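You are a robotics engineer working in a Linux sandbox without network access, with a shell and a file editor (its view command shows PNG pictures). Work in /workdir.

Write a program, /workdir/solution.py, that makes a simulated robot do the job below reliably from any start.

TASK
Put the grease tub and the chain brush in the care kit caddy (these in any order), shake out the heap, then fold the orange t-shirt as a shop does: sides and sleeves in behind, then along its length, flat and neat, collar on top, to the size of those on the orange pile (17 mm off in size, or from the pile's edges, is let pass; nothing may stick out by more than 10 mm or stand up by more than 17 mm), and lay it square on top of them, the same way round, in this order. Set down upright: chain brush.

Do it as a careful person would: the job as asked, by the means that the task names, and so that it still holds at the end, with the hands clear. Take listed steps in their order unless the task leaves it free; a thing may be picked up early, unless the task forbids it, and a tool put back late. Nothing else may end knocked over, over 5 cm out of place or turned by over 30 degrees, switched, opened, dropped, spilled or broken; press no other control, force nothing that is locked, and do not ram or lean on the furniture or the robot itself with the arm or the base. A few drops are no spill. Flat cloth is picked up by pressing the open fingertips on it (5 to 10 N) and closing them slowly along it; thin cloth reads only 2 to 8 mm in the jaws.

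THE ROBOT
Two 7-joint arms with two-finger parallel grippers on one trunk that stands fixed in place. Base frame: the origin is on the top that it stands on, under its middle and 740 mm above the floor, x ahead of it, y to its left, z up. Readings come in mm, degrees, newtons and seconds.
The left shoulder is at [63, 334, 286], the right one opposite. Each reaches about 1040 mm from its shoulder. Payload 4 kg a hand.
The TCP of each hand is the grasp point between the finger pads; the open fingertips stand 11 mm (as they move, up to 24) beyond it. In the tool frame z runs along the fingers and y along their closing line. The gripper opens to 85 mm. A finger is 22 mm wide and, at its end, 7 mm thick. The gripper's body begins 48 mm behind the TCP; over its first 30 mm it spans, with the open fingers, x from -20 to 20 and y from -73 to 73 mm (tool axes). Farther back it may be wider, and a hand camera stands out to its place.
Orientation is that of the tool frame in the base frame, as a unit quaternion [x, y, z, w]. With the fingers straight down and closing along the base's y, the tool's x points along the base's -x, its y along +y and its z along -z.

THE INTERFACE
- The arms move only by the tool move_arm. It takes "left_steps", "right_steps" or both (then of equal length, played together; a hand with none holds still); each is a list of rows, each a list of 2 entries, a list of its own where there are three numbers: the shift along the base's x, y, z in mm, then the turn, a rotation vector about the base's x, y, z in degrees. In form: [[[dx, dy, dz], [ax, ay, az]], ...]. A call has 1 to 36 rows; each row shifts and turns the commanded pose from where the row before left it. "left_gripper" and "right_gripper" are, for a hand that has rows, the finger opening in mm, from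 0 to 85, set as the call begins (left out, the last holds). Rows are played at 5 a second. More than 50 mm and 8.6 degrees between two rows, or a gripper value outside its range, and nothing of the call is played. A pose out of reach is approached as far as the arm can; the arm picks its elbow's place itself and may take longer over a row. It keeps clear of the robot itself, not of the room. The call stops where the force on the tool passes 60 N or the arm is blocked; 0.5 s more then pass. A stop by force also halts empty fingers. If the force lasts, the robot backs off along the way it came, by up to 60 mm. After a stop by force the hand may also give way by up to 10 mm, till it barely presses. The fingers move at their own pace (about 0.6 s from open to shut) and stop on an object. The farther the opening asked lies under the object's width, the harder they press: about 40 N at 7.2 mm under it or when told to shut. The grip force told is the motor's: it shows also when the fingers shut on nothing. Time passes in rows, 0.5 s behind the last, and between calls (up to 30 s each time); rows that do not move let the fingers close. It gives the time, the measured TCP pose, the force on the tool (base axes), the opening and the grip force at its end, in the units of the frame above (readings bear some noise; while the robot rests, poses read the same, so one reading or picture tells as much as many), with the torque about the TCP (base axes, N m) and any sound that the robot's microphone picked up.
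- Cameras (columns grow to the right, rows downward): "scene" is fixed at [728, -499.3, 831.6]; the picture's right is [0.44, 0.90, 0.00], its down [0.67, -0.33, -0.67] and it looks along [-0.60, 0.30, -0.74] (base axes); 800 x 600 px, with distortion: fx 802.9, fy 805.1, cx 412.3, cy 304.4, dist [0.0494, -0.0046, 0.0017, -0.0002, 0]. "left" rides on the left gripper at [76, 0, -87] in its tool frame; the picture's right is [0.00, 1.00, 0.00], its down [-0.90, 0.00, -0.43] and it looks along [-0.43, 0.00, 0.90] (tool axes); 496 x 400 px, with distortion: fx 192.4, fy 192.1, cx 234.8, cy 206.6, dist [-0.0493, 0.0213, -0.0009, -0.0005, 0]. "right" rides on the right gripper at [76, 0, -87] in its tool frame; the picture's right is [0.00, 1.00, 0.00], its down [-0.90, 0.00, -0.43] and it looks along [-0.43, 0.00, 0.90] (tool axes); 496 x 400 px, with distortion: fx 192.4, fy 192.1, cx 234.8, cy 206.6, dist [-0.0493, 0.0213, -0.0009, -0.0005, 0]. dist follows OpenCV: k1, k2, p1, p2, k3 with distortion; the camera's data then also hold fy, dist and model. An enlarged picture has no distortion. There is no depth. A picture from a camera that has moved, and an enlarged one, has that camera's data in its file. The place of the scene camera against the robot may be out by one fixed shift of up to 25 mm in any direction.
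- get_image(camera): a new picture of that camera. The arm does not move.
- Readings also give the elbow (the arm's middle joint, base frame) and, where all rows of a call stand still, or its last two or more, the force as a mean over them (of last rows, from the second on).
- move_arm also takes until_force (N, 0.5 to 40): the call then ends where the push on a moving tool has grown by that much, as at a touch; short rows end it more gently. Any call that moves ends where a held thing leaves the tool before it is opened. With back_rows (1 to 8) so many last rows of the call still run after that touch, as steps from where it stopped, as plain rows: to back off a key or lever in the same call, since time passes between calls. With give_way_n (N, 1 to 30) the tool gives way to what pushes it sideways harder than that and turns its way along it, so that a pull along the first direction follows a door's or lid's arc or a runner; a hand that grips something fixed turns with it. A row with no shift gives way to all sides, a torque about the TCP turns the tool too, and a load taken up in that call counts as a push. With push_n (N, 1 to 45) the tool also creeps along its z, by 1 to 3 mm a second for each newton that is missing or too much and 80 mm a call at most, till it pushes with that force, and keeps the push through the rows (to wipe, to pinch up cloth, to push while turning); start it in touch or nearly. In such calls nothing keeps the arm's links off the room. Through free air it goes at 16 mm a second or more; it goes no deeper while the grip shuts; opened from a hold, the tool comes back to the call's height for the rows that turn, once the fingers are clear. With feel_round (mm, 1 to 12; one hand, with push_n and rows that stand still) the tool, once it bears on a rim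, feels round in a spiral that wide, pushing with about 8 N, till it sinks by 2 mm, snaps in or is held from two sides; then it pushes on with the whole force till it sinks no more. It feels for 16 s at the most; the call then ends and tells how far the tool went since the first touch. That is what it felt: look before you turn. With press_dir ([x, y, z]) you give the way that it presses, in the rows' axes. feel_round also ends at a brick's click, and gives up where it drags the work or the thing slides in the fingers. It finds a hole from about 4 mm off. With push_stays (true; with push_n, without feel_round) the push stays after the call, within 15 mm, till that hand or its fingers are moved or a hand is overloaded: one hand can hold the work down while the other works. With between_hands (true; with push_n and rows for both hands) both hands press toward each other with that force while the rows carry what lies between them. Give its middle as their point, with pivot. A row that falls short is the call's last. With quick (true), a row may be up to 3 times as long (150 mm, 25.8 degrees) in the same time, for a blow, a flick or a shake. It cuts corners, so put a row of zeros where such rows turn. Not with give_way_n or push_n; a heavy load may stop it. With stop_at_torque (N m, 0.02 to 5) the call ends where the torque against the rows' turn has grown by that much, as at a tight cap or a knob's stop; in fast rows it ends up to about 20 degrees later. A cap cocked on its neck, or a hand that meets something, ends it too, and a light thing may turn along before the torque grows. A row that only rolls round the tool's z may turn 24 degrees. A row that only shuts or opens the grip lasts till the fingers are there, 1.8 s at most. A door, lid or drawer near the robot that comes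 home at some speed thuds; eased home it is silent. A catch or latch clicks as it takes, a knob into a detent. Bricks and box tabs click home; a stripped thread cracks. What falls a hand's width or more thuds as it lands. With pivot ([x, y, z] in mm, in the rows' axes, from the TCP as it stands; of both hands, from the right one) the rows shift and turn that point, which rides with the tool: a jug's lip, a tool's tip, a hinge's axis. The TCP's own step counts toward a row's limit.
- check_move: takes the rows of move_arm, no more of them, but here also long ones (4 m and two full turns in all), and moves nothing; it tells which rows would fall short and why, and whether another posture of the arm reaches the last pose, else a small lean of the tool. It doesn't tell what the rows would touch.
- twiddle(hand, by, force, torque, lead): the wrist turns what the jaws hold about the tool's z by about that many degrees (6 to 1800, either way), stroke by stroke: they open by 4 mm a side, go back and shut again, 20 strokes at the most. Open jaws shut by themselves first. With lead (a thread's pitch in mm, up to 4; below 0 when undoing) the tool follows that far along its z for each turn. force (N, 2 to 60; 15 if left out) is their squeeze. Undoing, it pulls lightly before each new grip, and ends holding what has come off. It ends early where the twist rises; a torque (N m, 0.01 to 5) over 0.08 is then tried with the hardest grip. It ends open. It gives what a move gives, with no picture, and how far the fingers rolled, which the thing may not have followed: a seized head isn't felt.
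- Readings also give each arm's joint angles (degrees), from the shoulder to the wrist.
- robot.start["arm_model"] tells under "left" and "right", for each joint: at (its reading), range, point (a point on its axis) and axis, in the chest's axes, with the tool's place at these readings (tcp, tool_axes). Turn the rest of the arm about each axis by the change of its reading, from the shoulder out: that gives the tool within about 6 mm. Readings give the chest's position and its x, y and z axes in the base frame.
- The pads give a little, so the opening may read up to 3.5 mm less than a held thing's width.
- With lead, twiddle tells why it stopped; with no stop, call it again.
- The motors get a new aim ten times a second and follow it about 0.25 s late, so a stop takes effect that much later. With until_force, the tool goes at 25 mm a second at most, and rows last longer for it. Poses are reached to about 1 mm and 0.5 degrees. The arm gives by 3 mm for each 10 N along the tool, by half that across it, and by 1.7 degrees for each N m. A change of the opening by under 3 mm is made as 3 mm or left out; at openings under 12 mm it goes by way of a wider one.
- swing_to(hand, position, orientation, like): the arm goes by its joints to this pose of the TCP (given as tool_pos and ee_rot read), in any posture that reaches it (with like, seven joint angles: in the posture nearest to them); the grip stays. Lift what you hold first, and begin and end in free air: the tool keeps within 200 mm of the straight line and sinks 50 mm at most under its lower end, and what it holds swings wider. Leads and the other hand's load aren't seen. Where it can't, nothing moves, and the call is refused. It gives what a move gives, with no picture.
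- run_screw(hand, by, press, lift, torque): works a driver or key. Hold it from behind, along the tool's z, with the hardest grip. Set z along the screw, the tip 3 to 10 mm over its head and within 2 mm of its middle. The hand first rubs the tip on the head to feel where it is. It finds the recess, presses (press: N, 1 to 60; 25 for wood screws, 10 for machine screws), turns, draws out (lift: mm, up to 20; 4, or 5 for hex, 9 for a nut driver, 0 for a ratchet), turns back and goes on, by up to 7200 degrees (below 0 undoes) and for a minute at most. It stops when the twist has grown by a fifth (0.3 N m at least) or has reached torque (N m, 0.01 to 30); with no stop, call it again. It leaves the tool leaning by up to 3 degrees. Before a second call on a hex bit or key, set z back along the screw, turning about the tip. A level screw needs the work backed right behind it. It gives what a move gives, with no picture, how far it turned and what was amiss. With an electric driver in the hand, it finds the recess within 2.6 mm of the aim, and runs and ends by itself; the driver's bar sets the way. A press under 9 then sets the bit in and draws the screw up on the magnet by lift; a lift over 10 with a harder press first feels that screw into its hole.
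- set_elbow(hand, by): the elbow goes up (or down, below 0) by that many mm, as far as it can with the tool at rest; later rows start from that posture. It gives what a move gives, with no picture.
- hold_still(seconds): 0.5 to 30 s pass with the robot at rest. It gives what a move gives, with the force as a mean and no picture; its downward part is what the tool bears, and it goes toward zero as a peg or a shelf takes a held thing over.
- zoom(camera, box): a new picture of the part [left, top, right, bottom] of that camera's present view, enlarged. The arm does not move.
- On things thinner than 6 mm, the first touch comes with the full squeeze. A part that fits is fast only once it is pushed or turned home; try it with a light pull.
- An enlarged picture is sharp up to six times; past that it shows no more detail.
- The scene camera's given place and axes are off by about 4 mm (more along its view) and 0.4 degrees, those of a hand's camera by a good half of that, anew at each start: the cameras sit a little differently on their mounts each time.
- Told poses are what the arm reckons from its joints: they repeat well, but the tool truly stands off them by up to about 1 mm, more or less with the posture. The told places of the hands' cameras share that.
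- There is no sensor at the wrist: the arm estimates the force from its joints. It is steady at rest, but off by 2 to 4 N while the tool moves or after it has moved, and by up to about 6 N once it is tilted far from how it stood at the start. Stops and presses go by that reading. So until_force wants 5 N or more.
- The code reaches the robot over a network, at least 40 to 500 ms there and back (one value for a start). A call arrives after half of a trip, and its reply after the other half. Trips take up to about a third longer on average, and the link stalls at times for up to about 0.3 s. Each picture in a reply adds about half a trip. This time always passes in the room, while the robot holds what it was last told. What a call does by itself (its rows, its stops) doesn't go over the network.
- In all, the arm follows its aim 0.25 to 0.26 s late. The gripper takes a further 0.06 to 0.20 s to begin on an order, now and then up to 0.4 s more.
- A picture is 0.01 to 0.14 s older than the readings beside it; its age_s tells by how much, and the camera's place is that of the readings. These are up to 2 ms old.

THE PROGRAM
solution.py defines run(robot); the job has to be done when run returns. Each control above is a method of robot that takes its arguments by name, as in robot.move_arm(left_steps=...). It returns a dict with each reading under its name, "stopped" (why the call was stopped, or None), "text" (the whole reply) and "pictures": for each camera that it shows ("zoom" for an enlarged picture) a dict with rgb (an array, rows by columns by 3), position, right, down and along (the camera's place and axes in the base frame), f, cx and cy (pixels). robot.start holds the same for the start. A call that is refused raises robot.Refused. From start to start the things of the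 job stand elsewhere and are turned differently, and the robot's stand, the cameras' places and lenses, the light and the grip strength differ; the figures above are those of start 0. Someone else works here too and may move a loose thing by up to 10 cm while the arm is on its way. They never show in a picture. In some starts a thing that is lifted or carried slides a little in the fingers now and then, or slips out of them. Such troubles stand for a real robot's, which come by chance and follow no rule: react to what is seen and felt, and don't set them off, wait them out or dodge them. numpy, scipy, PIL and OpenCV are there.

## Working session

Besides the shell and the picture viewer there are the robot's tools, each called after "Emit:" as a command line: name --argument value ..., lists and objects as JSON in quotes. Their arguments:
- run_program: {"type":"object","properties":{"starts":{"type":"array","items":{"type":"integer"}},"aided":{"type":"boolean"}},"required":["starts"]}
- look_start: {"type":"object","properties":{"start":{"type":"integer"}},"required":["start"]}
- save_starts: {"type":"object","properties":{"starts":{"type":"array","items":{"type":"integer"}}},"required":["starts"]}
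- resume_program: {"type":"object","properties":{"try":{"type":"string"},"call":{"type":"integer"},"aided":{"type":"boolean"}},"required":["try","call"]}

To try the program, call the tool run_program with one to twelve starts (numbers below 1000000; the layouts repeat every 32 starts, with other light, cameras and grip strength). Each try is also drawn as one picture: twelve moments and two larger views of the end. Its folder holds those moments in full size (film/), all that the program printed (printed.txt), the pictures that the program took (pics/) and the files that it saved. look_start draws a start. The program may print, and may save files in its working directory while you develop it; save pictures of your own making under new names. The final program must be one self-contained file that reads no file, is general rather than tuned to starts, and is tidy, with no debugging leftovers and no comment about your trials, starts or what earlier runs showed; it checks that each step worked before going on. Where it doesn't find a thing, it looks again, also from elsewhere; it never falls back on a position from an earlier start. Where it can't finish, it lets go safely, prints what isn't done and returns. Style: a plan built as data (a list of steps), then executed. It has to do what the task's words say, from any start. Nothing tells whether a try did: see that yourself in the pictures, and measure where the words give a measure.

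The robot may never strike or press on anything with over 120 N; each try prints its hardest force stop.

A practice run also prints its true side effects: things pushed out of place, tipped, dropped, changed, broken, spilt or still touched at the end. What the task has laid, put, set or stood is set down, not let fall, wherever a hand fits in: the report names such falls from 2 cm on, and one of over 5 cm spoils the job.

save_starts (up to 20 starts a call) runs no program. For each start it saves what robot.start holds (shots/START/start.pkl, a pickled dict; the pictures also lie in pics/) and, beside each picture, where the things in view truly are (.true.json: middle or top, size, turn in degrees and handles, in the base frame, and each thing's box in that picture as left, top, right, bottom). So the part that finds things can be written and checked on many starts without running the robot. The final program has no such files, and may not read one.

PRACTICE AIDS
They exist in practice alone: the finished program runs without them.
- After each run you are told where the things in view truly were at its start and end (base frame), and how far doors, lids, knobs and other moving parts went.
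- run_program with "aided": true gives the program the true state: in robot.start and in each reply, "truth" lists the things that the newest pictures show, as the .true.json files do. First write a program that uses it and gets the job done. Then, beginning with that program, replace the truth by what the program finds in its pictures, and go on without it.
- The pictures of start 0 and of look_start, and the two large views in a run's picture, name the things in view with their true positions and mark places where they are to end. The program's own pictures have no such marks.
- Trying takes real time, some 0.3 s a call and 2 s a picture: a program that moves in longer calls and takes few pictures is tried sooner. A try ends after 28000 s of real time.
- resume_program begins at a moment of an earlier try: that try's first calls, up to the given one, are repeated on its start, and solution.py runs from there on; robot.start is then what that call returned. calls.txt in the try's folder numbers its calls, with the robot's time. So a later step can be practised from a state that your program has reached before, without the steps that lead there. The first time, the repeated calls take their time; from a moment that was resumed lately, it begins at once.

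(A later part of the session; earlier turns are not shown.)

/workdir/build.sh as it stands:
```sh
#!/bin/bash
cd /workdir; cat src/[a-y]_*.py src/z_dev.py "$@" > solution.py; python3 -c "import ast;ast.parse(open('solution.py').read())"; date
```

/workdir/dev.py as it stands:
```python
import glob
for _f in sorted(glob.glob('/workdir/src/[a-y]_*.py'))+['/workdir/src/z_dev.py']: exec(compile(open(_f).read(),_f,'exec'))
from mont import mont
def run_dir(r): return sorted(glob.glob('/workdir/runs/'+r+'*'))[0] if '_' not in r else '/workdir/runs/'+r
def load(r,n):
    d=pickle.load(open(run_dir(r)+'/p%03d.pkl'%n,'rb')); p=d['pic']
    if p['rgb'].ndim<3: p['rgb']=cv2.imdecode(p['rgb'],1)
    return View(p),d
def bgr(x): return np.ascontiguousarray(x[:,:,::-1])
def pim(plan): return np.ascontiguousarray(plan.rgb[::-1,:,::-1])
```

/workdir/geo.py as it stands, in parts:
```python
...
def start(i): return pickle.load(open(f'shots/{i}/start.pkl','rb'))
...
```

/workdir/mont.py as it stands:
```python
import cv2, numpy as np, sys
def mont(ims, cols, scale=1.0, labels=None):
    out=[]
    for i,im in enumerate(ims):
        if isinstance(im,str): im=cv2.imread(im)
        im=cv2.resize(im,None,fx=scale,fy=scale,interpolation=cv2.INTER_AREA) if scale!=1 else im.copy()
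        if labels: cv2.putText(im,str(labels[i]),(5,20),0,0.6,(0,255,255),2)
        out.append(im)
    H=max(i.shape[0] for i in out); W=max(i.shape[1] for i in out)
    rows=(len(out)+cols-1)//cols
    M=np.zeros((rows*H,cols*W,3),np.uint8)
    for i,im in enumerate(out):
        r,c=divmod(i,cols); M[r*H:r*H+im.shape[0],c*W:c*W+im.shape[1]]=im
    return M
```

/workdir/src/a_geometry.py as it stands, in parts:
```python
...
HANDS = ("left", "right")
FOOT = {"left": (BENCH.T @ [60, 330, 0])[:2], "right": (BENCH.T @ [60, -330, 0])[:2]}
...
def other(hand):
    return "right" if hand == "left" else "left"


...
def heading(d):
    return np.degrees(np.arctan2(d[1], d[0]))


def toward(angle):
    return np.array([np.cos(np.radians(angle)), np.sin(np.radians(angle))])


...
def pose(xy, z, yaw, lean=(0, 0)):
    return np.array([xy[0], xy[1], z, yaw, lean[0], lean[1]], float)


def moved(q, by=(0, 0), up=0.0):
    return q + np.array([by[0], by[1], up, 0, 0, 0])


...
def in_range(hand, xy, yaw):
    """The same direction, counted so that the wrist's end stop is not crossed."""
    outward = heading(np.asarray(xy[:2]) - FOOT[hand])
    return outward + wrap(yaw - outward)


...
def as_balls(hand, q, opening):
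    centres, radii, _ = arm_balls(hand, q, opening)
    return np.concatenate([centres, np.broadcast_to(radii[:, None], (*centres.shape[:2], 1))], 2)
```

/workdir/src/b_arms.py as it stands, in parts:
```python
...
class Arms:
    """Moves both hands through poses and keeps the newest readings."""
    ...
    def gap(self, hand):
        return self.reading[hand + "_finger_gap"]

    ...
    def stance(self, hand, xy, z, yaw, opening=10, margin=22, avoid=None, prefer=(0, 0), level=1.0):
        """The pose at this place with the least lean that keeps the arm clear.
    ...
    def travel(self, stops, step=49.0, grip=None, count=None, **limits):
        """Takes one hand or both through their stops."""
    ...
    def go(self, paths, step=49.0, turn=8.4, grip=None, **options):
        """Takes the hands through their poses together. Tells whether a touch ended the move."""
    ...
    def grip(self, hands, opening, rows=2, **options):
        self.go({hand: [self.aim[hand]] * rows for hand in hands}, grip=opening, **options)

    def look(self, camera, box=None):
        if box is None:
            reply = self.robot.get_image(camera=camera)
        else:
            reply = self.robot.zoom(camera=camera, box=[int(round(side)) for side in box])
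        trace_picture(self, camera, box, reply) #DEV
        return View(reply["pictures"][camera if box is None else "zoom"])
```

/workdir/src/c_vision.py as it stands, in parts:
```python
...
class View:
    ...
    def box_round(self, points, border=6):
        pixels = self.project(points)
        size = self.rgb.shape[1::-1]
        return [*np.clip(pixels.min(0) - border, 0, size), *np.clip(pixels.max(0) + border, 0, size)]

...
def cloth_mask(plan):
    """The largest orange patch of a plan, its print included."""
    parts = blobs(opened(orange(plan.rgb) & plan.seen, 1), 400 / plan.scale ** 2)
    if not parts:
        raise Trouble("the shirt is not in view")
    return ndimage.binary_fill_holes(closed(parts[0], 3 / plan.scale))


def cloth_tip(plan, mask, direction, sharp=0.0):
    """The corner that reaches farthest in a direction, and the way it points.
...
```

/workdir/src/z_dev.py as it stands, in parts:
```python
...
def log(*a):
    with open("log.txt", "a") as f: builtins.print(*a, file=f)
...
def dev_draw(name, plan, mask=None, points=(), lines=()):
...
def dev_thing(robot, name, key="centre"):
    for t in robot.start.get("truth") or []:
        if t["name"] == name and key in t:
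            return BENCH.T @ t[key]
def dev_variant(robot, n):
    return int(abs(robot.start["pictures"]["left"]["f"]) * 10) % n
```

View /workdir/v/a.png

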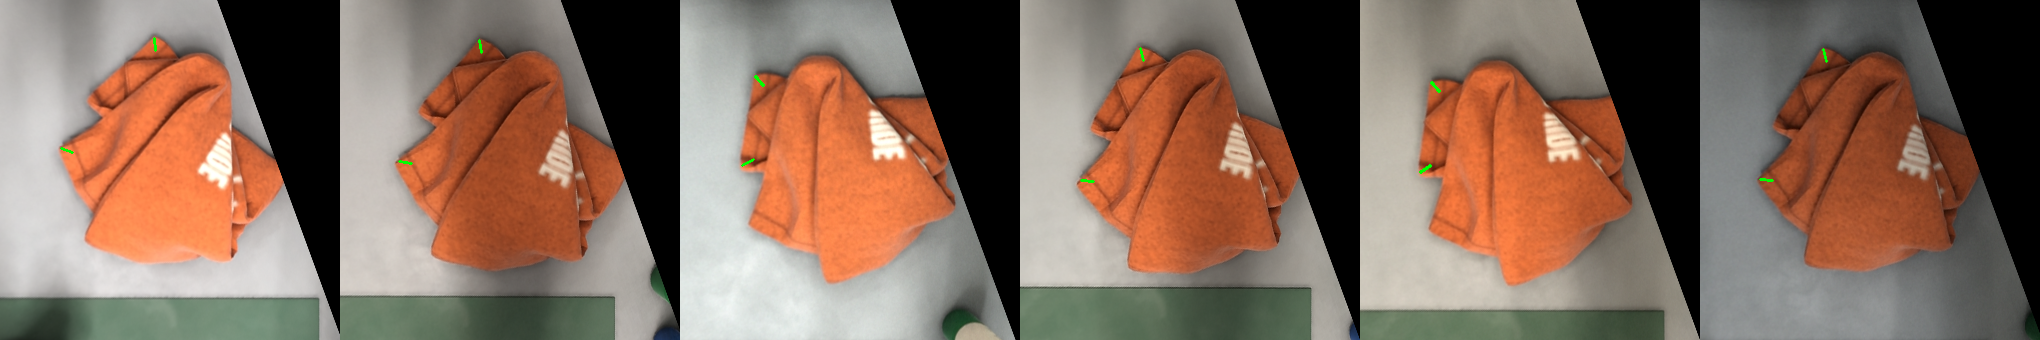

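```bash
cd /workdir && cat > exlib.py <<'E'


def best_yaw(arms, hand, xy, direction, near=None, turns=(0, 180)):
    near = arms.aim[hand][3] if near is None else near
    options = [in_range(hand, xy, direction + k) for k in turns]
    out = heading(xy - FOOT[hand])
    return min(options, key=lambda y: abs(y - near) + 1000 * (abs(y - out) > 155))


def look_down(arms, hand, centre, height, yaw, low=None, high=None, z=2, grip=None, **limits):
    centre = np.asarray(centre, float)
    xy = centre + (0.08 * height - 76) * toward(yaw)
    arms.travel({hand: [*xy, height - 87, yaw]}, grip=grip, **limits)
    return plan_of(arms, hand, low, high, z)


def plan_of(arms, hand, low, high, z=2):
    view = arms.look(hand)
    corners = [[u, v, z] for u in (low[0], high[0]) for v in (low[1], high[1])]
    view = arms.look(hand, view.box_round(corners))
    return view.plan(low, high, z)


def body(arms, hand):
    return as_balls(hand, arms.aim[hand], arms.gap(hand))[0]


def pinch(arms, spots, opening=40, z=23.5):
    paths = {}
    for hand, (xy, yaw) in spots.items():
        avoid = body(arms, other(hand)) if len(spots) == 1 else None
        paths[hand] = arms.stance(hand, xy, z, yaw, opening, margin=12, level=3, avoid=avoid)
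    arms.go({h: [moved(q, up=50), moved(q, up=12), q] for h, q in paths.items()}, grip=opening, step=[49, 49, 7])
    arms.grip(list(spots), 0)


def shake(arms, times=2):
    offsets = [((0, 0), 0)] + [((0, -55), 30), ((0, 55), -30)] * times + [((0, 0), 0), ((0, 0), 0)]
    arms.go({h: [moved(arms.aim[h], by, up) for by, up in offsets[1:]] for h in HANDS}, step=149, quick=True)
E
cat > ex.py <<'E'


def run(robot):
    arms = Arms(robot)
    bottle = dev_thing(robot, "care kit caddy")
    bottle = 403 if bottle is None else bottle[0] - 145
    variant = dev_variant(robot, 3)
    log("bottle", bottle, "variant", variant)
    arms.things = np.array([[bottle, 113, z, 22] for z in (20, 50, 80)] + [[bottle, 50, z, 20] for z in (20, 50, 75)])
    arms.travel({"left": [[200, 300, 380, -90], [-50, 180, 330, -60]], "right": [[520, 20, 380, 0], [330, 100, 400, 90]]}, grip=40)
    plan = arms.look("right").plan((-100, 0), (600, 450), 20, 2)
    centre = plan.grid[cloth_mask(plan)].mean(0)
    top = look_down(arms, "right", centre + [-20, 30], 360, 100, centre - 180, centre + 180)
    mask = cloth_mask(top)
    tip, tip_out = cloth_tip(top, mask, toward(113), 3)
    fold, fold_out = cloth_tip(top, mask, toward(heading(tip - top.grid[mask].mean(0)) + 80))
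    dev_draw("heap", top, mask, [tip, fold])
    tip, fold = tip - 11 * tip_out, fold - 15 * fold_out
    left_yaw = best_yaw(arms, "left", fold, heading(fold_out), 0)
    right_yaw = best_yaw(arms, "right", tip, heading(tip_out), 90)
    arms.travel({"right": [centre[0] + 110, 250, 273, 100]})
    arms.travel({"left": [*fold, 110, left_yaw]})
    pinch(arms, {"left": (fold, left_yaw)})
    rest = arms.stance("left", fold + 10 * fold_out, 35, left_yaw, avoid=as_balls("right", pose(tip, 24, right_yaw), 40)[0], margin=30)
    arms.go({"left": rest})
    arms.travel({"right": [*tip, 130, right_yaw]}, avoid=body(arms, "left"))
    pinch(arms, {"right": (tip, right_yaw)}, 34)
    c = centre
    arms.travel({"right": [[*(tip + [10, -10]), 110, right_yaw], [c[0] + 110, 290, 260, 45]], "left": [[*fold, 100, left_yaw], [max(c[0] - 150, 20), 250, 260, 0]]})
    arms.travel({"left": [[60, 260, 500, 0], [60, 120, 500, 0]], "right": [[390, 260, 500, 0], [390, 120, 500, 0]]})
    arms.look("scene")
    arms.travel({"left": [[60, 150, 440, 0], [60, 380, 200, 0]], "right": [[390, 150, 440, 0], [390, 380, 200, 0]]}, step=40)
    arms.travel({"left": [70, 385, 45, 0], "right": [380, 380, 140, 0]})
    arms.grip(["left"], 40)
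    arms.travel({"left": [65, 375, 150, 0]})
    plan = look_down(arms, "left", (140, 150), 330, -60, (0, 20), (330, 330))
    mask = cloth_mask(plan)
    tip, out = cloth_tip(plan, mask, (-0.2, -1), 1)
    dev_draw("apex", plan, mask, [tip, tip - 15 * out])
    spot = tip - 14 * out
    yaw = best_yaw(arms, "left", spot, heading(out), 60)
    arms.travel({"left": [*spot, 130, yaw]})
    pinch(arms, {"left": (spot, yaw)})
    arms.travel({"left": [[*spot, 170, yaw], [-20, 280, 430, 0]], "right": [[400, 350, 250, 0], [455, 280, 430, 0]]})
    shake(arms)
    arms.look("scene")
    arms.travel({"left": [[-20, 385, 400, 0], [-20, 370, 340, 0], [-30, 190, 200, 0]], "right": [[455, 385, 400, 0], [455, 370, 340, 0], [445, 190, 200, 0]]}, step=40)
    arms.travel({"left": [-20, 150, 45, 0]})
    arms.grip(["left"], 40)
    arms.travel({"left": [-10, 170, 180, 0]})
    plan = look_down(arms, "left", (230, 300), 400, -90, (-50, 130), (480, 450))
    mask = cloth_mask(plan)
    tip, out = cloth_tip(plan, mask, (0.6, 1), 1)
    dev_draw("hem", plan, mask, [tip, tip - 15 * out])
    arms.look("scene")
E
./build.sh exlib.py ex.py
```

```text
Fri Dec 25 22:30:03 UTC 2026
```

Emit:
run_program --starts '[0,1,7,10,18,29]' --aided true

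```text
start 0: the program ran to its end; ended at 74 s after 37 calls; force stops 0; side effects: club tee is still touched; picture: runs/013_start0/film.png
truly, at the start (base frame, mm): grease tub middle [244.0, -254.0, 19.0], turned -53.0 degrees; care kit caddy top [268.0, -436.0, 4.0], turned -45.0 degrees; chain brush middle [182.0, -317.0, 18.0], turned -50.0 degrees; orange t-shirt middle [267.0, 55.0, 22.0], its own corners (two of the hem, then the upper outer ends) [[224.0, 89.0, 3.0], [274.0, 54.0, 2.0], [227.0, -3.0, 1.0], [350.0, 146.0, 2.0]], the middle of its top edge [320.0, 30.0, 2.0], 22% lying open; yellow polishing cloth middle [482.0, -190.0, 16.0], its own corners [[506.0, -205.0, 1.0], [440.0, -266.0, 1.0], [548.0, -249.0, 48.0], [583.0, -112.0, 1.0]], 27% lying open; care kit caddy middle [299.0, -405.0, 11.0], turned -45.0 degrees; wash bottle middle [329.0, -170.0, 49.0], turned -45.0 degrees; oil bottle middle [285.0, -214.0, 44.0], turned -45.0 degrees; bottle cap middle [142.0, -357.0, 10.0], turned -45.0 degrees; bottle cap middle [108.0, -391.0, 10.0], turned -45.0 degrees
truly, at the end (base frame, mm): grease tub middle [244.0, -254.0, 19.0], turned -53.0 degrees; care kit caddy top [268.0, -436.0, 4.0], turned -45.0 degrees; chain brush middle [182.0, -317.0, 18.0], turned -50.0 degrees; orange t-shirt middle [335.0, -16.0, 31.0], its own corners (two of the hem, then the upper outer ends) [[566.0, 47.0, 2.0], [305.0, 211.0, 2.0], [121.0, 83.0, 8.0], [450.0, -182.0, 174.0]], the middle of its top edge [291.0, -102.0, 2.0], 63% lying open; yellow polishing cloth middle [482.0, -190.0, 16.0], its own corners [[506.0, -205.0, 1.0], [440.0, -266.0, 1.0], [548.0, -249.0, 48.0], [583.0, -112.0, 1.0]], 27% lying open; wash bottle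 middle [329.0, -170.0, 49.0], turned -45.0 degrees; oil bottle middle [285.0, -214.0, 44.0], turned -45.0 degrees; care kit caddy middle [299.0, -405.0, 11.0], turned -45.0 degrees; bottle cap middle [142.0, -357.0, 10.0], turned -45.0 degrees; bottle cap middle [108.0, -391.0, 10.0], turned -45.0 degrees

start 1: the program ran to its end; ended at 77 s after 37 calls; force stops 0; side effects: club tee is still touched; picture: runs/013_start1/film.png
truly, at the start (base frame, mm): grease tub middle [354.0, -359.0, 19.0], turned -55.0 degrees; care kit caddy top [375.0, -542.0, 4.0], turned -45.0 degrees; chain brush middle [296.0, -424.0, 18.0], turned -60.0 degrees; orange t-shirt middle [402.0, -88.0, 22.0], its own corners (two of the hem, then the upper outer ends) [[354.0, -59.0, 3.0], [409.0, -89.0, 2.0], [368.0, -150.0, 1.0], [473.0, 12.0, 2.0]], the middle of its top edge [457.0, -107.0, 2.0], 22% lying open; care kit caddy middle [405.0, -511.0, 11.0], turned -45.0 degrees; oil bottle middle [391.0, -320.0, 44.0], turned -45.0 degrees; bottle cap middle [248.0, -463.0, 10.0], turned -45.0 degrees; wash bottle middle [435.0, -276.0, 49.0], turned -45.0 degrees; bottle cap middle [214.0, -497.0, 10.0], turned -45.0 degrees; yellow polishing cloth middle [588.0, -296.0, 16.0], its own corners [[612.0, -311.0, 1.0], [546.0, -372.0, 1.0], [654.0, -355.0, 48.0], [689.0, -218.0, 1.0]], 27% lying open
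truly, at the end (base frame, mm): grease tub middle [354.0, -359.0, 19.0], turned -55.0 degrees; care kit caddy top [375.0, -542.0, 4.0], turned -45.0 degrees; chain brush middle [296.0, -424.0, 18.0], turned -60.0 degrees; orange t-shirt middle [333.0, -9.0, 33.0], its own corners (two of the hem, then the upper outer ends) [[555.0, 58.0, 2.0], [309.0, 210.0, 2.0], [111.0, 83.0, 1.0], [449.0, -180.0, 180.0]], the middle of its top edge [305.0, -77.0, 2.0], 61% lying open; wash bottle middle [435.0, -276.0, 49.0], turned -45.0 degrees; oil bottle middle [391.0, -320.0, 44.0], turned -45.0 degrees; yellow polishing cloth middle [588.0, -296.0, 16.0], its own corners [[612.0, -311.0, 1.0], [546.0, -372.0, 1.0], [654.0, -355.0, 48.0], [689.0, -218.0, 1.0]], 27% lying open; care kit caddy middle [405.0, -511.0, 11.0], turned -45.0 degrees; bottle cap middle [248.0, -463.0, 10.0], turned -45.0 degrees; bottle cap middle [214.0, -497.0, 10.0], turned -45.0 degrees

start 7: the program crashed; ended at 26 s after 14 calls; force stops 0; side effects: club tee is still touched; picture: runs/013_start7/film.png
truly, at the start (base frame, mm): grease tub middle [277.0, -294.0, 19.0], turned -50.0 degrees; care kit caddy top [304.0, -471.0, 4.0], turned -45.0 degrees; chain brush middle [234.0, -350.0, 18.0], turned -46.0 degrees; orange t-shirt middle [399.0, -14.0, 22.0], its own corners (two of the hem, then the upper outer ends) [[343.0, -14.0, 3.0], [405.0, -11.0, 2.0], [403.0, -84.0, 1.0], [407.0, 109.0, 2.0]], the middle of its top edge [455.0, -1.0, 2.0], 22% lying open; care kit caddy middle [335.0, -440.0, 11.0], turned -45.0 degrees; wash bottle middle [364.0, -206.0, 49.0], turned -45.0 degrees; yellow polishing cloth middle [517.0, -225.0, 16.0], its own corners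 [[541.0, -240.0, 1.0], [476.0, -301.0, 1.0], [583.0, -285.0, 48.0], [618.0, -147.0, 1.0]], 27% lying open; oil bottle middle [320.0, -250.0, 44.0], turned -45.0 degrees; bottle cap middle [178.0, -392.0, 10.0], turned -45.0 degrees; bottle cap middle [144.0, -426.0, 10.0], turned -45.0 degrees
truly, at the end (base frame, mm): grease tub middle [277.0, -294.0, 19.0], turned -50.0 degrees; care kit caddy top [304.0, -471.0, 4.0], turned -45.0 degrees; chain brush middle [234.0, -350.0, 18.0], turned -46.0 degrees; orange t-shirt middle [398.0, -13.0, 39.0], its own corners (two of the hem, then the upper outer ends) [[329.0, -5.0, 13.0], [406.0, -10.0, 2.0], [403.0, -84.0, 1.0], [396.0, 94.0, 90.0]], the middle of its top edge [454.0, 0.0, 3.0], 20% lying open; wash bottle middle [364.0, -206.0, 49.0], turned -45.0 degrees; oil bottle middle [320.0, -250.0, 44.0], turned -45.0 degrees; yellow polishing cloth middle [517.0, -225.0, 16.0], its own corners [[541.0, -240.0, 1.0], [476.0, -301.0, 1.0], [583.0, -285.0, 48.0], [618.0, -147.0, 1.0]], 27% lying open; bottle cap middle [178.0, -392.0, 10.0], turned -45.0 degrees; care kit caddy middle [335.0, -440.0, 11.0], turned -45.0 degrees
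Traceback (most recent call last):
  File "solution.py", line 527, in run
    arms.travel({"right": [[*(tip + [10, -10]), 110, right_yaw], [c[0] + 110, 290, 260, 45]], "left": [[*fold, 100, left_yaw], [max(c[0] - 150, 20), 250, 260, 0]]})
    ~~~~~~~~~~~^^^^^^^^^^^^^^^^^^^^^^^^^^^^^^^^^^^^^^^^^^^^^^^^^^^^^^^^^^^^^^^^^^^^^^^^^^^^^^^^^^^^^^^^^^^^^^^^^^^^^^^^^^^^^^^^^^^^^^^^^^^^^^^^^^^^^^^^^^^^^^^^^^^^^
  File "solution.py", line 216, in travel
    self.go(paths, step=step, grip=grip)
    ~~~~~~~^^^^^^^^^^^^^^^^^^^^^^^^^^^^^
  File "solution.py", line 257, in go
    raise Trouble(reply["stopped"] or "a pose was out of reach")
<run_path>.Trouble: a pose was out of reach

start 10: the program ran to its end; ended at 69 s after 37 calls; force stops 0; side effects: club tee is still touched; picture: runs/013_start10/film.png
truly, at the start (base frame, mm): grease tub middle [361.0, -369.0, 19.0], turned -28.0 degrees; care kit caddy top [375.0, -542.0, 4.0], turned -45.0 degrees; chain brush middle [288.0, -403.0, 18.0], turned -48.0 degrees; orange t-shirt middle [384.0, -83.0, 22.0], its own corners (two of the hem, then the upper outer ends) [[332.0, -63.0, 3.0], [391.0, -82.0, 2.0], [362.0, -150.0, 1.0], [436.0, 28.0, 2.0]], the middle of its top edge [441.0, -92.0, 2.0], 22% lying open; care kit caddy middle [405.0, -511.0, 11.0], turned -45.0 degrees; wash bottle middle [435.0, -276.0, 49.0], turned -45.0 degrees; bottle cap middle [248.0, -463.0, 10.0], turned -45.0 degrees; bottle cap middle [214.0, -497.0, 10.0], turned -45.0 degrees; oil bottle middle [391.0, -320.0, 44.0], turned -45.0 degrees; yellow polishing cloth middle [588.0, -296.0, 16.0], its own corners [[612.0, -311.0, 1.0], [546.0, -372.0, 1.0], [654.0, -355.0, 48.0], [689.0, -218.0, 1.0]], 27%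 lying open
truly, at the end (base frame, mm): grease tub middle [361.0, -369.0, 19.0], turned -28.0 degrees; care kit caddy top [375.0, -542.0, 4.0], turned -45.0 degrees; chain brush middle [288.0, -403.0, 18.0], turned -48.0 degrees; orange t-shirt middle [336.0, -14.0, 30.0], its own corners (two of the hem, then the upper outer ends) [[568.0, 52.0, 9.0], [319.0, 200.0, 2.0], [119.0, 94.0, 8.0], [449.0, -180.0, 182.0]], the middle of its top edge [288.0, -105.0, 2.0], 63% lying open; wash bottle middle [435.0, -276.0, 49.0], turned -45.0 degrees; oil bottle middle [391.0, -320.0, 44.0], turned -45.0 degrees; yellow polishing cloth middle [588.0, -296.0, 16.0], its own corners [[612.0, -311.0, 1.0], [546.0, -372.0, 1.0], [654.0, -355.0, 48.0], [689.0, -218.0, 1.0]], 27% lying open; care kit caddy middle [405.0, -511.0, 11.0], turned -45.0 degrees; bottle cap middle [248.0, -463.0, 10.0], turned -45.0 degrees; bottle cap middle [214.0, -497.0, 10.0], turned -45.0 degrees

start 18: the program crashed; ended at 66 s after 27 calls; force stops 0; side effects: club tee is still touched; picture: runs/013_start18/film.png
truly, at the start (base frame, mm): grease tub middle [323.0, -334.0, 19.0], turned -40.0 degrees; care kit caddy top [339.0, -507.0, 4.0], turned -45.0 degrees; chain brush middle [261.0, -370.0, 18.0], turned -47.0 degrees; orange t-shirt middle [352.0, -18.0, 22.0], its own corners (two of the hem, then the upper outer ends) [[296.0, -20.0, 3.0], [358.0, -14.0, 2.0], [358.0, -88.0, 1.0], [355.0, 105.0, 2.0]], the middle of its top edge [408.0, -3.0, 2.0], 22% lying open; care kit caddy middle [370.0, -476.0, 11.0], turned -45.0 degrees; oil bottle middle [356.0, -285.0, 44.0], turned -45.0 degrees; wash bottle middle [400.0, -241.0, 49.0], turned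 -45.0 degrees; yellow polishing cloth middle [553.0, -261.0, 16.0], its own corners [[577.0, -275.0, 1.0], [511.0, -337.0, 1.0], [618.0, -320.0, 48.0], [653.0, -183.0, 1.0]], 27% lying open; bottle cap middle [213.0, -428.0, 10.0], turned -45.0 degrees; bottle cap middle [179.0, -462.0, 10.0], turned -45.0 degrees
truly, at the end (base frame, mm): grease tub middle [323.0, -334.0, 19.0], turned -40.0 degrees; care kit caddy top [339.0, -507.0, 4.0], turned -45.0 degrees; chain brush middle [261.0, -370.0, 18.0], turned -47.0 degrees; orange t-shirt middle [354.0, 44.0, 283.0], its own corners (two of the hem, then the upper outer ends) [[464.0, -46.0, 74.0], [252.0, 144.0, 79.0], [182.0, 207.0, 404.0], [522.0, -125.0, 409.0]], the middle of its top edge [348.0, 36.0, 298.0], 14% lying open; wash bottle middle [400.0, -241.0, 49.0], turned -45.0 degrees; yellow polishing cloth middle [553.0, -261.0, 16.0], its own corners [[577.0, -275.0, 1.0], [511.0, -337.0, 1.0], [618.0, -320.0, 48.0], [653.0, -183.0, 1.0]], 27% lying open
Traceback (most recent call last):
  File "solution.py", line 542, in run
    arms.travel({"left": [[*spot, 170, yaw], [-20, 280, 430, 0]], "right": [[400, 350, 250, 0], [455, 280, 430, 0]]})
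    ~~~~~~~~~~~^^^^^^^^^^^^^^^^^^^^^^^^^^^^^^^^^^^^^^^^^^^^^^^^^^^^^^^^^^^^^^^^^^^^^^^^^^^^^^^^^^^^^^^^^^^^^^^^^^^^^^
  File "solution.py", line 216, in travel
    self.go(paths, step=step, grip=grip)
    ~~~~~~~^^^^^^^^^^^^^^^^^^^^^^^^^^^^^
  File "solution.py", line 257, in go
    raise Trouble(reply["stopped"] or "a pose was out of reach")
<run_path>.Trouble: stopped in row 12 (left hand): the arm was blocked (upper arm on something outside); the commanded pose is now the measured one

start 29: the program crashed; ended at 31 s after 14 calls; force stops 0; side effects: club tee is still touched; picture: runs/013_start29/film.png
truly, at the start (base frame, mm): grease tub middle [285.0, -303.0, 19.0], turned -41.0 degrees; care kit caddy top [304.0, -471.0, 4.0], turned -45.0 degrees; chain brush middle [206.0, -336.0, 18.0], turned -121.0 degrees; orange t-shirt middle [354.0, 29.0, 22.0], its own corners (two of the hem, then the upper outer ends) [[303.0, 51.0, 3.0], [361.0, 29.0, 2.0], [329.0, -37.0, 1.0], [411.0, 138.0, 2.0]], the middle of its top edge [411.0, 18.0, 2.0], 22% lying open; care kit caddy middle [334.0, -441.0, 11.0], turned -45.0 degrees; wash bottle middle [364.0, -206.0, 49.0], turned -45.0 degrees; yellow polishing cloth middle [517.0, -226.0, 16.0], its own corners [[541.0, -240.0, 1.0], [475.0, -301.0, 1.0], [583.0, -285.0, 48.0], [618.0, -148.0, 1.0]], 27% lying open; oil bottle middle [320.0, -250.0, 44.0], turned -45.0 degrees; bottle cap middle [177.0, -392.0, 10.0], turned -45.0 degrees; bottle cap middle [144.0, -426.0, 10.0], turned -45.0 degrees
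truly, at the end (base frame, mm): grease tub middle [285.0, -303.0, 19.0], turned -41.0 degrees; care kit caddy top [304.0, -471.0, 4.0], turned -45.0 degrees; chain brush middle [206.0, -336.0, 18.0], turned -121.0 degrees; orange t-shirt middle [353.0, 31.0, 26.0], its own corners (two of the hem, then the upper outer ends) [[294.0, 61.0, 2.0], [362.0, 30.0, 2.0], [329.0, -37.0, 1.0], [409.0, 135.0, 48.0]], the middle of its top edge [410.0, 17.0, 2.0], 21% lying open; wash bottle middle [364.0, -206.0, 49.0], turned -45.0 degrees; oil bottle middle [320.0, -250.0, 44.0], turned -45.0 degrees; yellow polishing cloth middle [517.0, -226.0, 16.0], its own corners [[541.0, -240.0, 1.0], [475.0, -301.0, 1.0], [583.0, -285.0, 48.0], [618.0, -148.0, 1.0]], 27% lying open
Traceback (most recent call last):
  File "solution.py", line 527, in run
    arms.travel({"right": [[*(tip + [10, -10]), 110, right_yaw], [c[0] + 110, 290, 260, 45]], "left": [[*fold, 100, left_yaw], [max(c[0] - 150, 20), 250, 260, 0]]})
    ~~~~~~~~~~~^^^^^^^^^^^^^^^^^^^^^^^^^^^^^^^^^^^^^^^^^^^^^^^^^^^^^^^^^^^^^^^^^^^^^^^^^^^^^^^^^^^^^^^^^^^^^^^^^^^^^^^^^^^^^^^^^^^^^^^^^^^^^^^^^^^^^^^^^^^^^^^^^^^^^
  File "solution.py", line 216, in travel
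    self.go(paths, step=step, grip=grip)
    ~~~~~~~^^^^^^^^^^^^^^^^^^^^^^^^^^^^^
  File "solution.py", line 257, in go
    raise Trouble(reply["stopped"] or "a pose was out of reach")
<run_path>.Trouble: a pose was out of reach
```

```bash
cd /workdir; cut -c1-200 runs/013_start7/log.txt
```

```text
bottle 403.0077554195743 variant 1
l 30 r  6 t6.7 [-51, 181, 330, -60, 0, 0] e1.4 F [0, 0, 0] gap 40.5  J [54, -21, -15, 117, -5, 83, 38] 
r 30 r  6 t6.7 [330, 100, 400, 90, 0, 0] e0.1 F [2, -2, 0] gap 40.5  J [3, -2, -30, 91, -1, 91, 13] 
pic 1 right  [[252, 233, 3], [294, 279, 2], [344, 226, 1], [211, 365, 2], [322, 321, 2]] open 0.22 top 65.0
r  6 r  2 t8.9 [270, 253, 273, 100, 0, 0] e1.1 F [0, -2, 2] gap 40.5  J [20, 25, -38, 87, 16, 74, -5] 
pic 2 right  [[252, 233, 3], [294, 279, 2], [344, 226, 1], [211, 365, 2], [322, 321, 2]] open 0.22 top 65.0
pic 3 right zoom [[252, 233, 3], [294, 279, 2], [344, 226, 1], [211, 365, 2], [322, 321, 2]] open 0.22 top 65.0
r  4 r  2 t10.8 [392, 249, 273, 100, 0, 0] e1.6 F [0, 0, 2] gap 40.5  J [6, 26, -36, 85, 15, 74, 11] 
l 12 r  3 t13.9 [205, 219, 111, 21, 0, 0] e0.9 F [-1, 1, 0] gap 40.5  J [48, 28, -6, 111, 4, 41, -34] 
l  4 r  5 t15.4 [205, 220, 24, 21, 0, 0] e1.7 F [0, -1, 4] gap 40.5  J [50, 38, -4, 115, 6, 26, -35] 
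l  2 r 19 t18.2 [205, 219, 26, 21, 0, 0] e2.5 F [-1, -1, 6] gap 4.4  J [50, 38, -4, 115, 6, 26, -35] 
l  2 r  7 t19.3 [196, 216, 36, 21, 11, 4] e1.3 F [0, -1, 0] gap 4.4  J [65, 34, 9, 127, 10, 10, -45] 
r  6 r 14 t21.2 [205, 352, 130, 130, -17, 6] e1.2 F [3, -2, 1] gap 40.5  J [18, 47, -45, 88, 20, 49, 22] TIGHT {'arm': (11, 5)}
r  5 r 12 t22.8 [205, 353, 26, 130, -3, 5] e3.1 F [0, -2, 6] gap 34.3  J [34, 52, -29, 90, 32, 40, 9] 
r  2 r 14 t24.9 [204, 352, 27, 130, -3, 5] e3.7 F [0, 0, 7] gap 2.9  J [34, 52, -29, 91, 32, 40, 8] 
   > left hand out of reach, approached as far as the arm can: row 2 (row 2: the arm would meet the other arm; short by 12.0 mm and 2.0 degrees)
r 14 r 13 t26.1 [216, 342, 110, 130, -3, 5] e236.1 F [-1, 0, 2] gap 2.9  J [30, 44, -34, 90, 27, 50, 13] TIGHT {'arm': (-29, 2)}
l 14 r 13 t26.1 [203, 219, 89, 21, 2, 1] e188.4 F [0, 0, 0] gap 4.4  J [51, 29, -4, 115, 5, 34, -35] TIGHT {'arm': (-29, 2)}
```

```bash
cd /workdir; python3 - <<'E'
from dev import *
ims=[]
for s in (0,1,10):
    d='runs/013_start%d/'%s
    for k in ('apex','hem'): ims.append(cv2.imread(glob.glob(d+'d*%s.jpg'%k)[0]))
    sc=sorted(glob.glob(d+'pics/*scene.png'))
    ims+= [cv2.resize(cv2.imread(x),None,fx=.6,fy=.6,interpolation=cv2.INTER_AREA) for x in sc[-2:]]
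cv2.imwrite('v/a.png',mont(ims,4))
E
cut -c1-190 runs/013_start10/log.txt | tail -42; tail -8 runs/013_start18/log.txt | cut -c1-200
```

```text
r  4 r  1 t8.4 [311, 201, 272, 100, 0, 0] e1.3 F [0, 0, -1] gap 40.5  J [27, 15, -17, 96, 5, 70, 10] 
pic 2 right  [[279, 190, 3], [334, 218, 2], [362, 150, 1], [288, 328, 2], [377, 247, 2]] open 0.22 top 65.0
pic 3 right zoom [[279, 190, 3], [334, 218, 2], [362, 150, 1], [288, 328, 2], [377, 247, 2]] open 0.22 top 65.0
r  4 r  2 t10.3 [434, 250, 273, 100, 0, 0] e0.6 F [-1, 0, 0] gap 40.5  J [17, 24, -13, 83, 5, 74, 25] 
l  8 r  3 t13.3 [229, 196, 111, 1, 0, 0] e2.1 F [-1, 0, 1] gap 40.5  J [54, 30, -2, 106, 2, 44, -14] 
l  4 r  9 t15.5 [230, 196, 25, 2, 0, 0] e1.8 F [-2, 0, 3] gap 40.5  J [54, 40, -2, 110, 2, 30, -14] 
l  2 r 16 t18.0 [230, 196, 26, 2, 0, 0] e2.5 F [-4, -2, 7] gap 4.3  J [54, 40, -2, 110, 2, 29, -14] 
l  1 r  6 t18.8 [219, 196, 35, 2, 1, 6] e1.7 F [-2, -1, 0] gap 4.3  J [63, 38, 5, 111, 6, 31, -21] 
r  6 r 13 t20.7 [281, 321, 130, 104, 0, 0] e1.4 F [1, 0, 1] gap 40.5  J [36, 38, -13, 87, 10, 55, 7] 
r  5 r 12 t22.4 [281, 321, 25, 104, 0, 0] e2.0 F [-1, -1, 5] gap 34.4  J [37, 48, -11, 92, 12, 41, 5] 
r  2 r 12 t23.8 [280, 322, 26, 104, 0, 0] e3.1 F [-3, 0, 7] gap 3.2  J [37, 48, -11, 92, 12, 41, 5] 
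r 10 r 22 t26.7 [433, 289, 260, 45, 0, 0] e1.6 F [-1, 0, 0] gap 3.2  J [28, 29, 1, 77, -1, 74, -26] TIGHT {'arm': (-2, 2)}
l 10 r 22 t26.7 [171, 251, 259, 0, 0, 0] e2.6 F [-1, 1, 1] gap 4.3  J [47, 11, -2, 104, 1, 66, -5] TIGHT {'arm': (-2, 2)}
l 10 r 24 t30.1 [58, 121, 500, 0, 5, -4] e2.1 F [-2, -1, -2] gap 4.3  J [52, -5, -21, 75, -3, 103, -28] 
r 10 r 24 t30.1 [390, 121, 500, 0, 1, 6] e0.8 F [-1, 0, -1] gap 3.2  J [33, 0, 10, 71, -1, 103, -69] 
pic 4 scene  [[79, 137, 451], [47, 161, 340], [148, 97, 91], [392, 122, 482], [354, 117, 232]] open 0.17 top 497.0
l 12 r 27 t34.3 [58, 380, 200, 0, 2, 12] e1.5 F [-2, 1, 0] gap 4.3  J [38, 0, 3, 130, 15, 46, 0] 
r 12 r 27 t34.3 [390, 380, 200, 0, 2, 12] e0.5 F [-1, 1, -1] gap 3.2  J [39, 34, 9, 82, -7, 53, -74] 
l  4 r 10 t35.8 [68, 386, 45, 0, -3, 18] e1.8 F [-2, 0, 1] gap 4.3  J [55, 31, 18, 138, 35, 16, -29] 
r  4 r 10 t35.8 [379, 380, 141, 0, 2, 12] e1.0 F [0, 0, 0] gap 3.2  J [39, 37, 8, 87, -7, 44, -74] 
l  2 r  9 t37.0 [68, 386, 45, 0, -3, 18] e1.8 F [-2, 0, 1] gap 40.5  J [55, 31, 18, 138, 35, 16, -29] 
l  4 r 13 t39.2 [63, 376, 149, 0, -2, 12] e2.0 F [-1, 1, 0] gap 40.5  J [42, 10, 6, 132, 18, 40, -5] 
l  9 r 14 t41.8 [112, 194, 242, -60, 0, 0] e3.3 F [-3, -1, 0] gap 40.5  J [48, 6, -13, 113, 2, 61, 43] 
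pic 5 left  [[74, 404, 15], [59, 402, 1], [152, 144, 3], [383, 383, 122], [365, 284, 2]] open 0.5 top 129.0
pic 6 left zoom [[74, 404, 15], [59, 402, 1], [152, 144, 3], [383, 383, 122], [365, 284, 2]] open 0.5 top 129.0
l 16 r 22 t46.1 [143, 153, 128, 67, 0, 0] e3.5 F [-1, -1, 0] gap 40.5  J [72, 21, 9, 119, -5, 40, -82] 
l  5 r  8 t47.8 [144, 153, 24, 67, 0, 0] e2.6 F [-2, -1, 7] gap 40.5  J [69, 36, 5, 124, -9, 21, -79] 
l  2 r  9 t49.2 [144, 153, 26, 67, 0, 0] e3.3 F [-3, 0, 11] gap 3.2  J [69, 35, 6, 124, -8, 21, -79] 
l 14 r 25 t52.7 [-23, 281, 429, 0, 0, 0] e3.6 F [-2, -1, 0] gap 3.2  J [72, -21, 15, 100, 6, 101, -12] 
r 14 r 25 t52.7 [454, 280, 431, 0, 0, 0] e1.4 F [-1, 0, -1] gap 3.2  J [29, 28, 11, 46, -5, 106, -66] 
l  6 r 19 t55.7 [-23, 280, 428, 0, 0, 0] e3.5 F [-1, 0, -1] gap 3.2 {'quick': True} J [72, -21, 15, 100, 6, 101, -12] 
r  6 r 19 t55.7 [453, 281, 430, 0, 0, 0] e1.9 F [-1, 0, 0] gap 3.2 {'quick': True} J [29, 28, 10, 46, -5, 105, -66] 
pic 7 scene  [[359, 288, 75], [76, 276, 78], [-31, 280, 403], [455, 280, 412], [214, 251, 301]] open 0.19 top 419.0
l 13 r 19 t59.5 [-33, 191, 199, 0, 0, 0] e3.3 F [-2, -1, -1] gap 3.2  J [77, -10, 4, 137, 1, 52, -29] 
r 13 r 19 t59.5 [443, 191, 200, 0, 0, 0] e2.1 F [-1, 0, 0] gap 3.2  J [29, 21, 10, 102, -4, 57, -62] 
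l  4 r  7 t61.0 [-23, 152, 44, 0, -2, 12] e3.8 F [0, 0, 0] gap 3.2  J [94, 28, 4, 141, 13, 21, -58] 
l  2 r  7 t62.4 [-23, 151, 44, 0, -2, 12] e3.5 F [-1, -1, 0] gap 40.0  J [94, 28, 4, 141, 13, 21, -58] 
l  4 r  8 t64.0 [-13, 171, 179, 0, 0, 0] e3.8 F [-1, -2, 0] gap 40.5  J [75, -3, 0, 137, 0, 46, -30] 
l 12 r 20 t67.9 [227, 345, 312, -90, 0, 0] e3.4 F [-2, -1, 0] gap 40.0  J [50, 16, 20, 87, -6, 78, 105] 
pic 8 left  [[365, 438, 9], [84, 367, 2], [18, 151, 8], [445, 190, 182], [278, 129, 2]] open 0.63 top 188.0
pic 9 left zoom [[365, 438, 9], [84, 367, 2], [18, 151, 8], [445, 190, 182], [278, 129, 2]] open 0.63 top 188.0
pic 10 scene  [[365, 438, 9], [84, 367, 2], [18, 151, 8], [445, 190, 182], [278, 129, 2]] open 0.63 top 188.0
pic 6 left zoom [[88, 412, 19], [79, 427, 2], [146, 141, 2], [385, 383, 123], [361, 275, 2]] open 0.51 top 132.0
l 16 r 19 t57.5 [141, 150, 128, 63, 0, 0] e2.4 F [-1, -1, 1] gap 40.8  J [80, 22, 18, 119, -10, 41, -73] 
l  5 r 11 t59.9 [142, 150, 24, 62, 0, 0] e1.2 F [-1, 2, 8] gap 40.8  J [74, 36, 12, 124, -19, 22, -64] 
l  2 r 16 t62.7 [142, 151, 26, 63, 0, 0] e2.8 F [-2, 0, 12] gap 4.0  J [74, 35, 12, 124, -19, 22, -64] 
   > the left upper arm leant on something, up to 28 N
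   > stopped in row 12 (left hand): the arm was blocked (upper arm on something outside); the commanded pose is now the measured one
l 12 r 20 t66.2 [-15, 276, 420, 2, 1, 0] e12.0 F [0, -2, 1] gap 4.0  J [86, -23, 22, 101, 8, 99, -22] 
r 12 r 20 t66.2 [454, 281, 428, 0, 0, 0] e3.0 F [-3, 0, 0] gap 2.9  J [32, 28, 18, 47, -9, 105, -64] 
```

View /workdir/v/a.png

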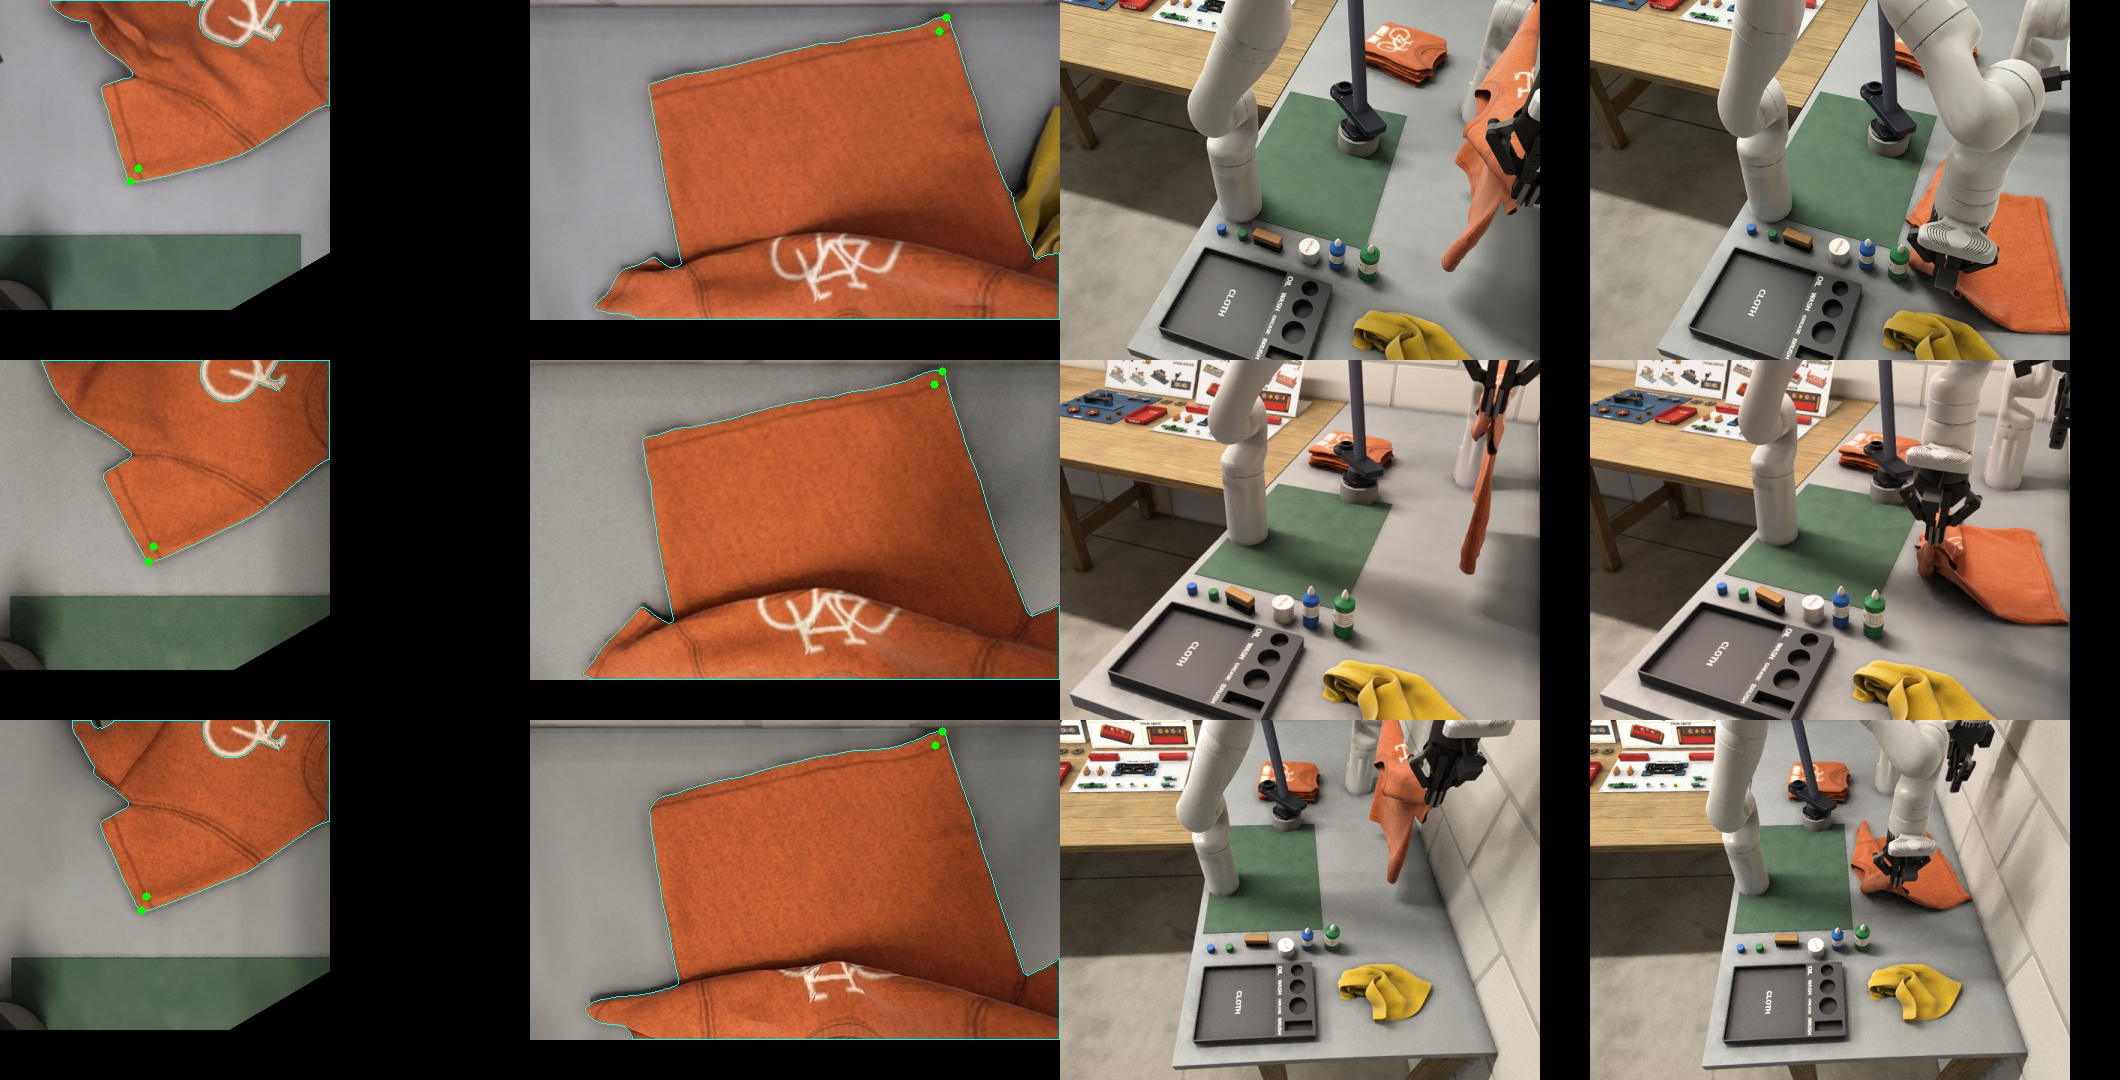

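```bash
cd /workdir; python3 - <<'E'
import pickle,json
s=pickle.load(open('shots/10/start.pkl','rb'))
print(json.dumps(s['arm_model']['left'])); print([k for k in s]); print(s['left_joint angles'], s['left_elbow'], s['right_joint angles'])
print([ (j['range']) for j in s['arm_model']['right']['joints']] if 'joints' in s['arm_model']['right'] else '')
E
head -c 1500 runs/013_start10/calls.txt; ls runs/013_start10
```

```text
{"at": [46.39, 37.13, 1.99, 43.58, -1.21, 99.3, 134.96], "range": [[-175.0, 175.0], [-126.0, 126.0], [-175.0, 175.0], [2.0, 145.0], [-175.0, 175.0], [-117.0, 117.0], [-175.0, 175.0]], "point": [[60.0, 330.0, -128.3], [63.9, 333.7, 0.0], [156.1, 246.2, 167.8], [239.2, 149.7, 335.4], [380.1, -0.3, 369.0], [453.9, -74.3, 386.1], [453.8, -74.5, 218.6]], "axis": [[0.0, 0.0, -1.0], [0.7241, 0.6897, 0.0], [0.4163, -0.4371, 0.7973], [0.7046, 0.7093, 0.0209], [0.6977, -0.6978, 0.1618], [0.7071, 0.7071, 0.0001], [0.0001, 0.0, -1.0]], "slides": [false, false, false, false, false, false, false], "tcp": [453.8, -74.5, 76.6], "tool_axes": [[-1.0, -0.0006, -0.0001], [-0.0006, 1.0, 0.0], [0.0001, 0.0, -1.0]]}
['stopped', 'text', 'time_s', 'left_tool_pos', 'left_ee_rot', 'left_force', 'left_torque', 'left_finger_gap', 'left_grip_force', 'left_joint angles', 'left_elbow', 'right_tool_pos', 'right_ee_rot', 'right_force', 'right_torque', 'right_finger_gap', 'right_grip_force', 'right_joint angles', 'right_elbow', 'chest position', 'chest axes', 'pictures', 'arm_model']
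[46.4, 37.1, 2.0, 43.6, -1.2, 99.3, 135.0] [238.9, 149.9, 621.2] [-13.8, 17.5, 31.5, 77.6, -9.1, 87.4, -135.5]

1 6.7 s move_arm
2 6.8 s get_image
3 8.4 s move_arm
4 8.5 s get_image
5 8.7 s zoom
6 10.3 s move_arm
7 13.3 s move_arm
8 15.5 s move_arm
9 18.0 s move_arm
10 18.8 s move_arm
11 20.7 s move_arm
12 22.4 s move_arm
13 23.8 s move_arm
14 26.7 s move_arm
15 30.1 s move_arm
16 30.3 s get_image
17 34.3 s move_arm
18 35.8 s move_arm
19 37.0 s move_arm
20 39.2 s move_arm
21 41.8 s move_arm
22 42.0 s get_image
23 42.2 s zoom
24 46.1 s move_arm
25 47.8 s move_arm
26 49.2 s move_arm
27 52.7 s move_arm
28 55.7 s move_arm
29 55.9 s get_image
30 59.5 s move_arm
31 61.0 s move_arm
32 62.4 s move_arm
33 64.0 s move_arm
34 67.9 s move_arm
35 68.1 s get_image
36 68.3 s zoom
37 68.5 s get_image
calls.txt
d003_heap.jpg
d006_apex.jpg
d009_hem.jpg
film
film.png
log.txt
p001.pkl
p002.pkl
p003.pkl
p004.pkl
p005.pkl
p006.pkl
p007.pkl
p008.pkl
p009.pkl
p010.pkl
pics
printed.txt
solution.py
```

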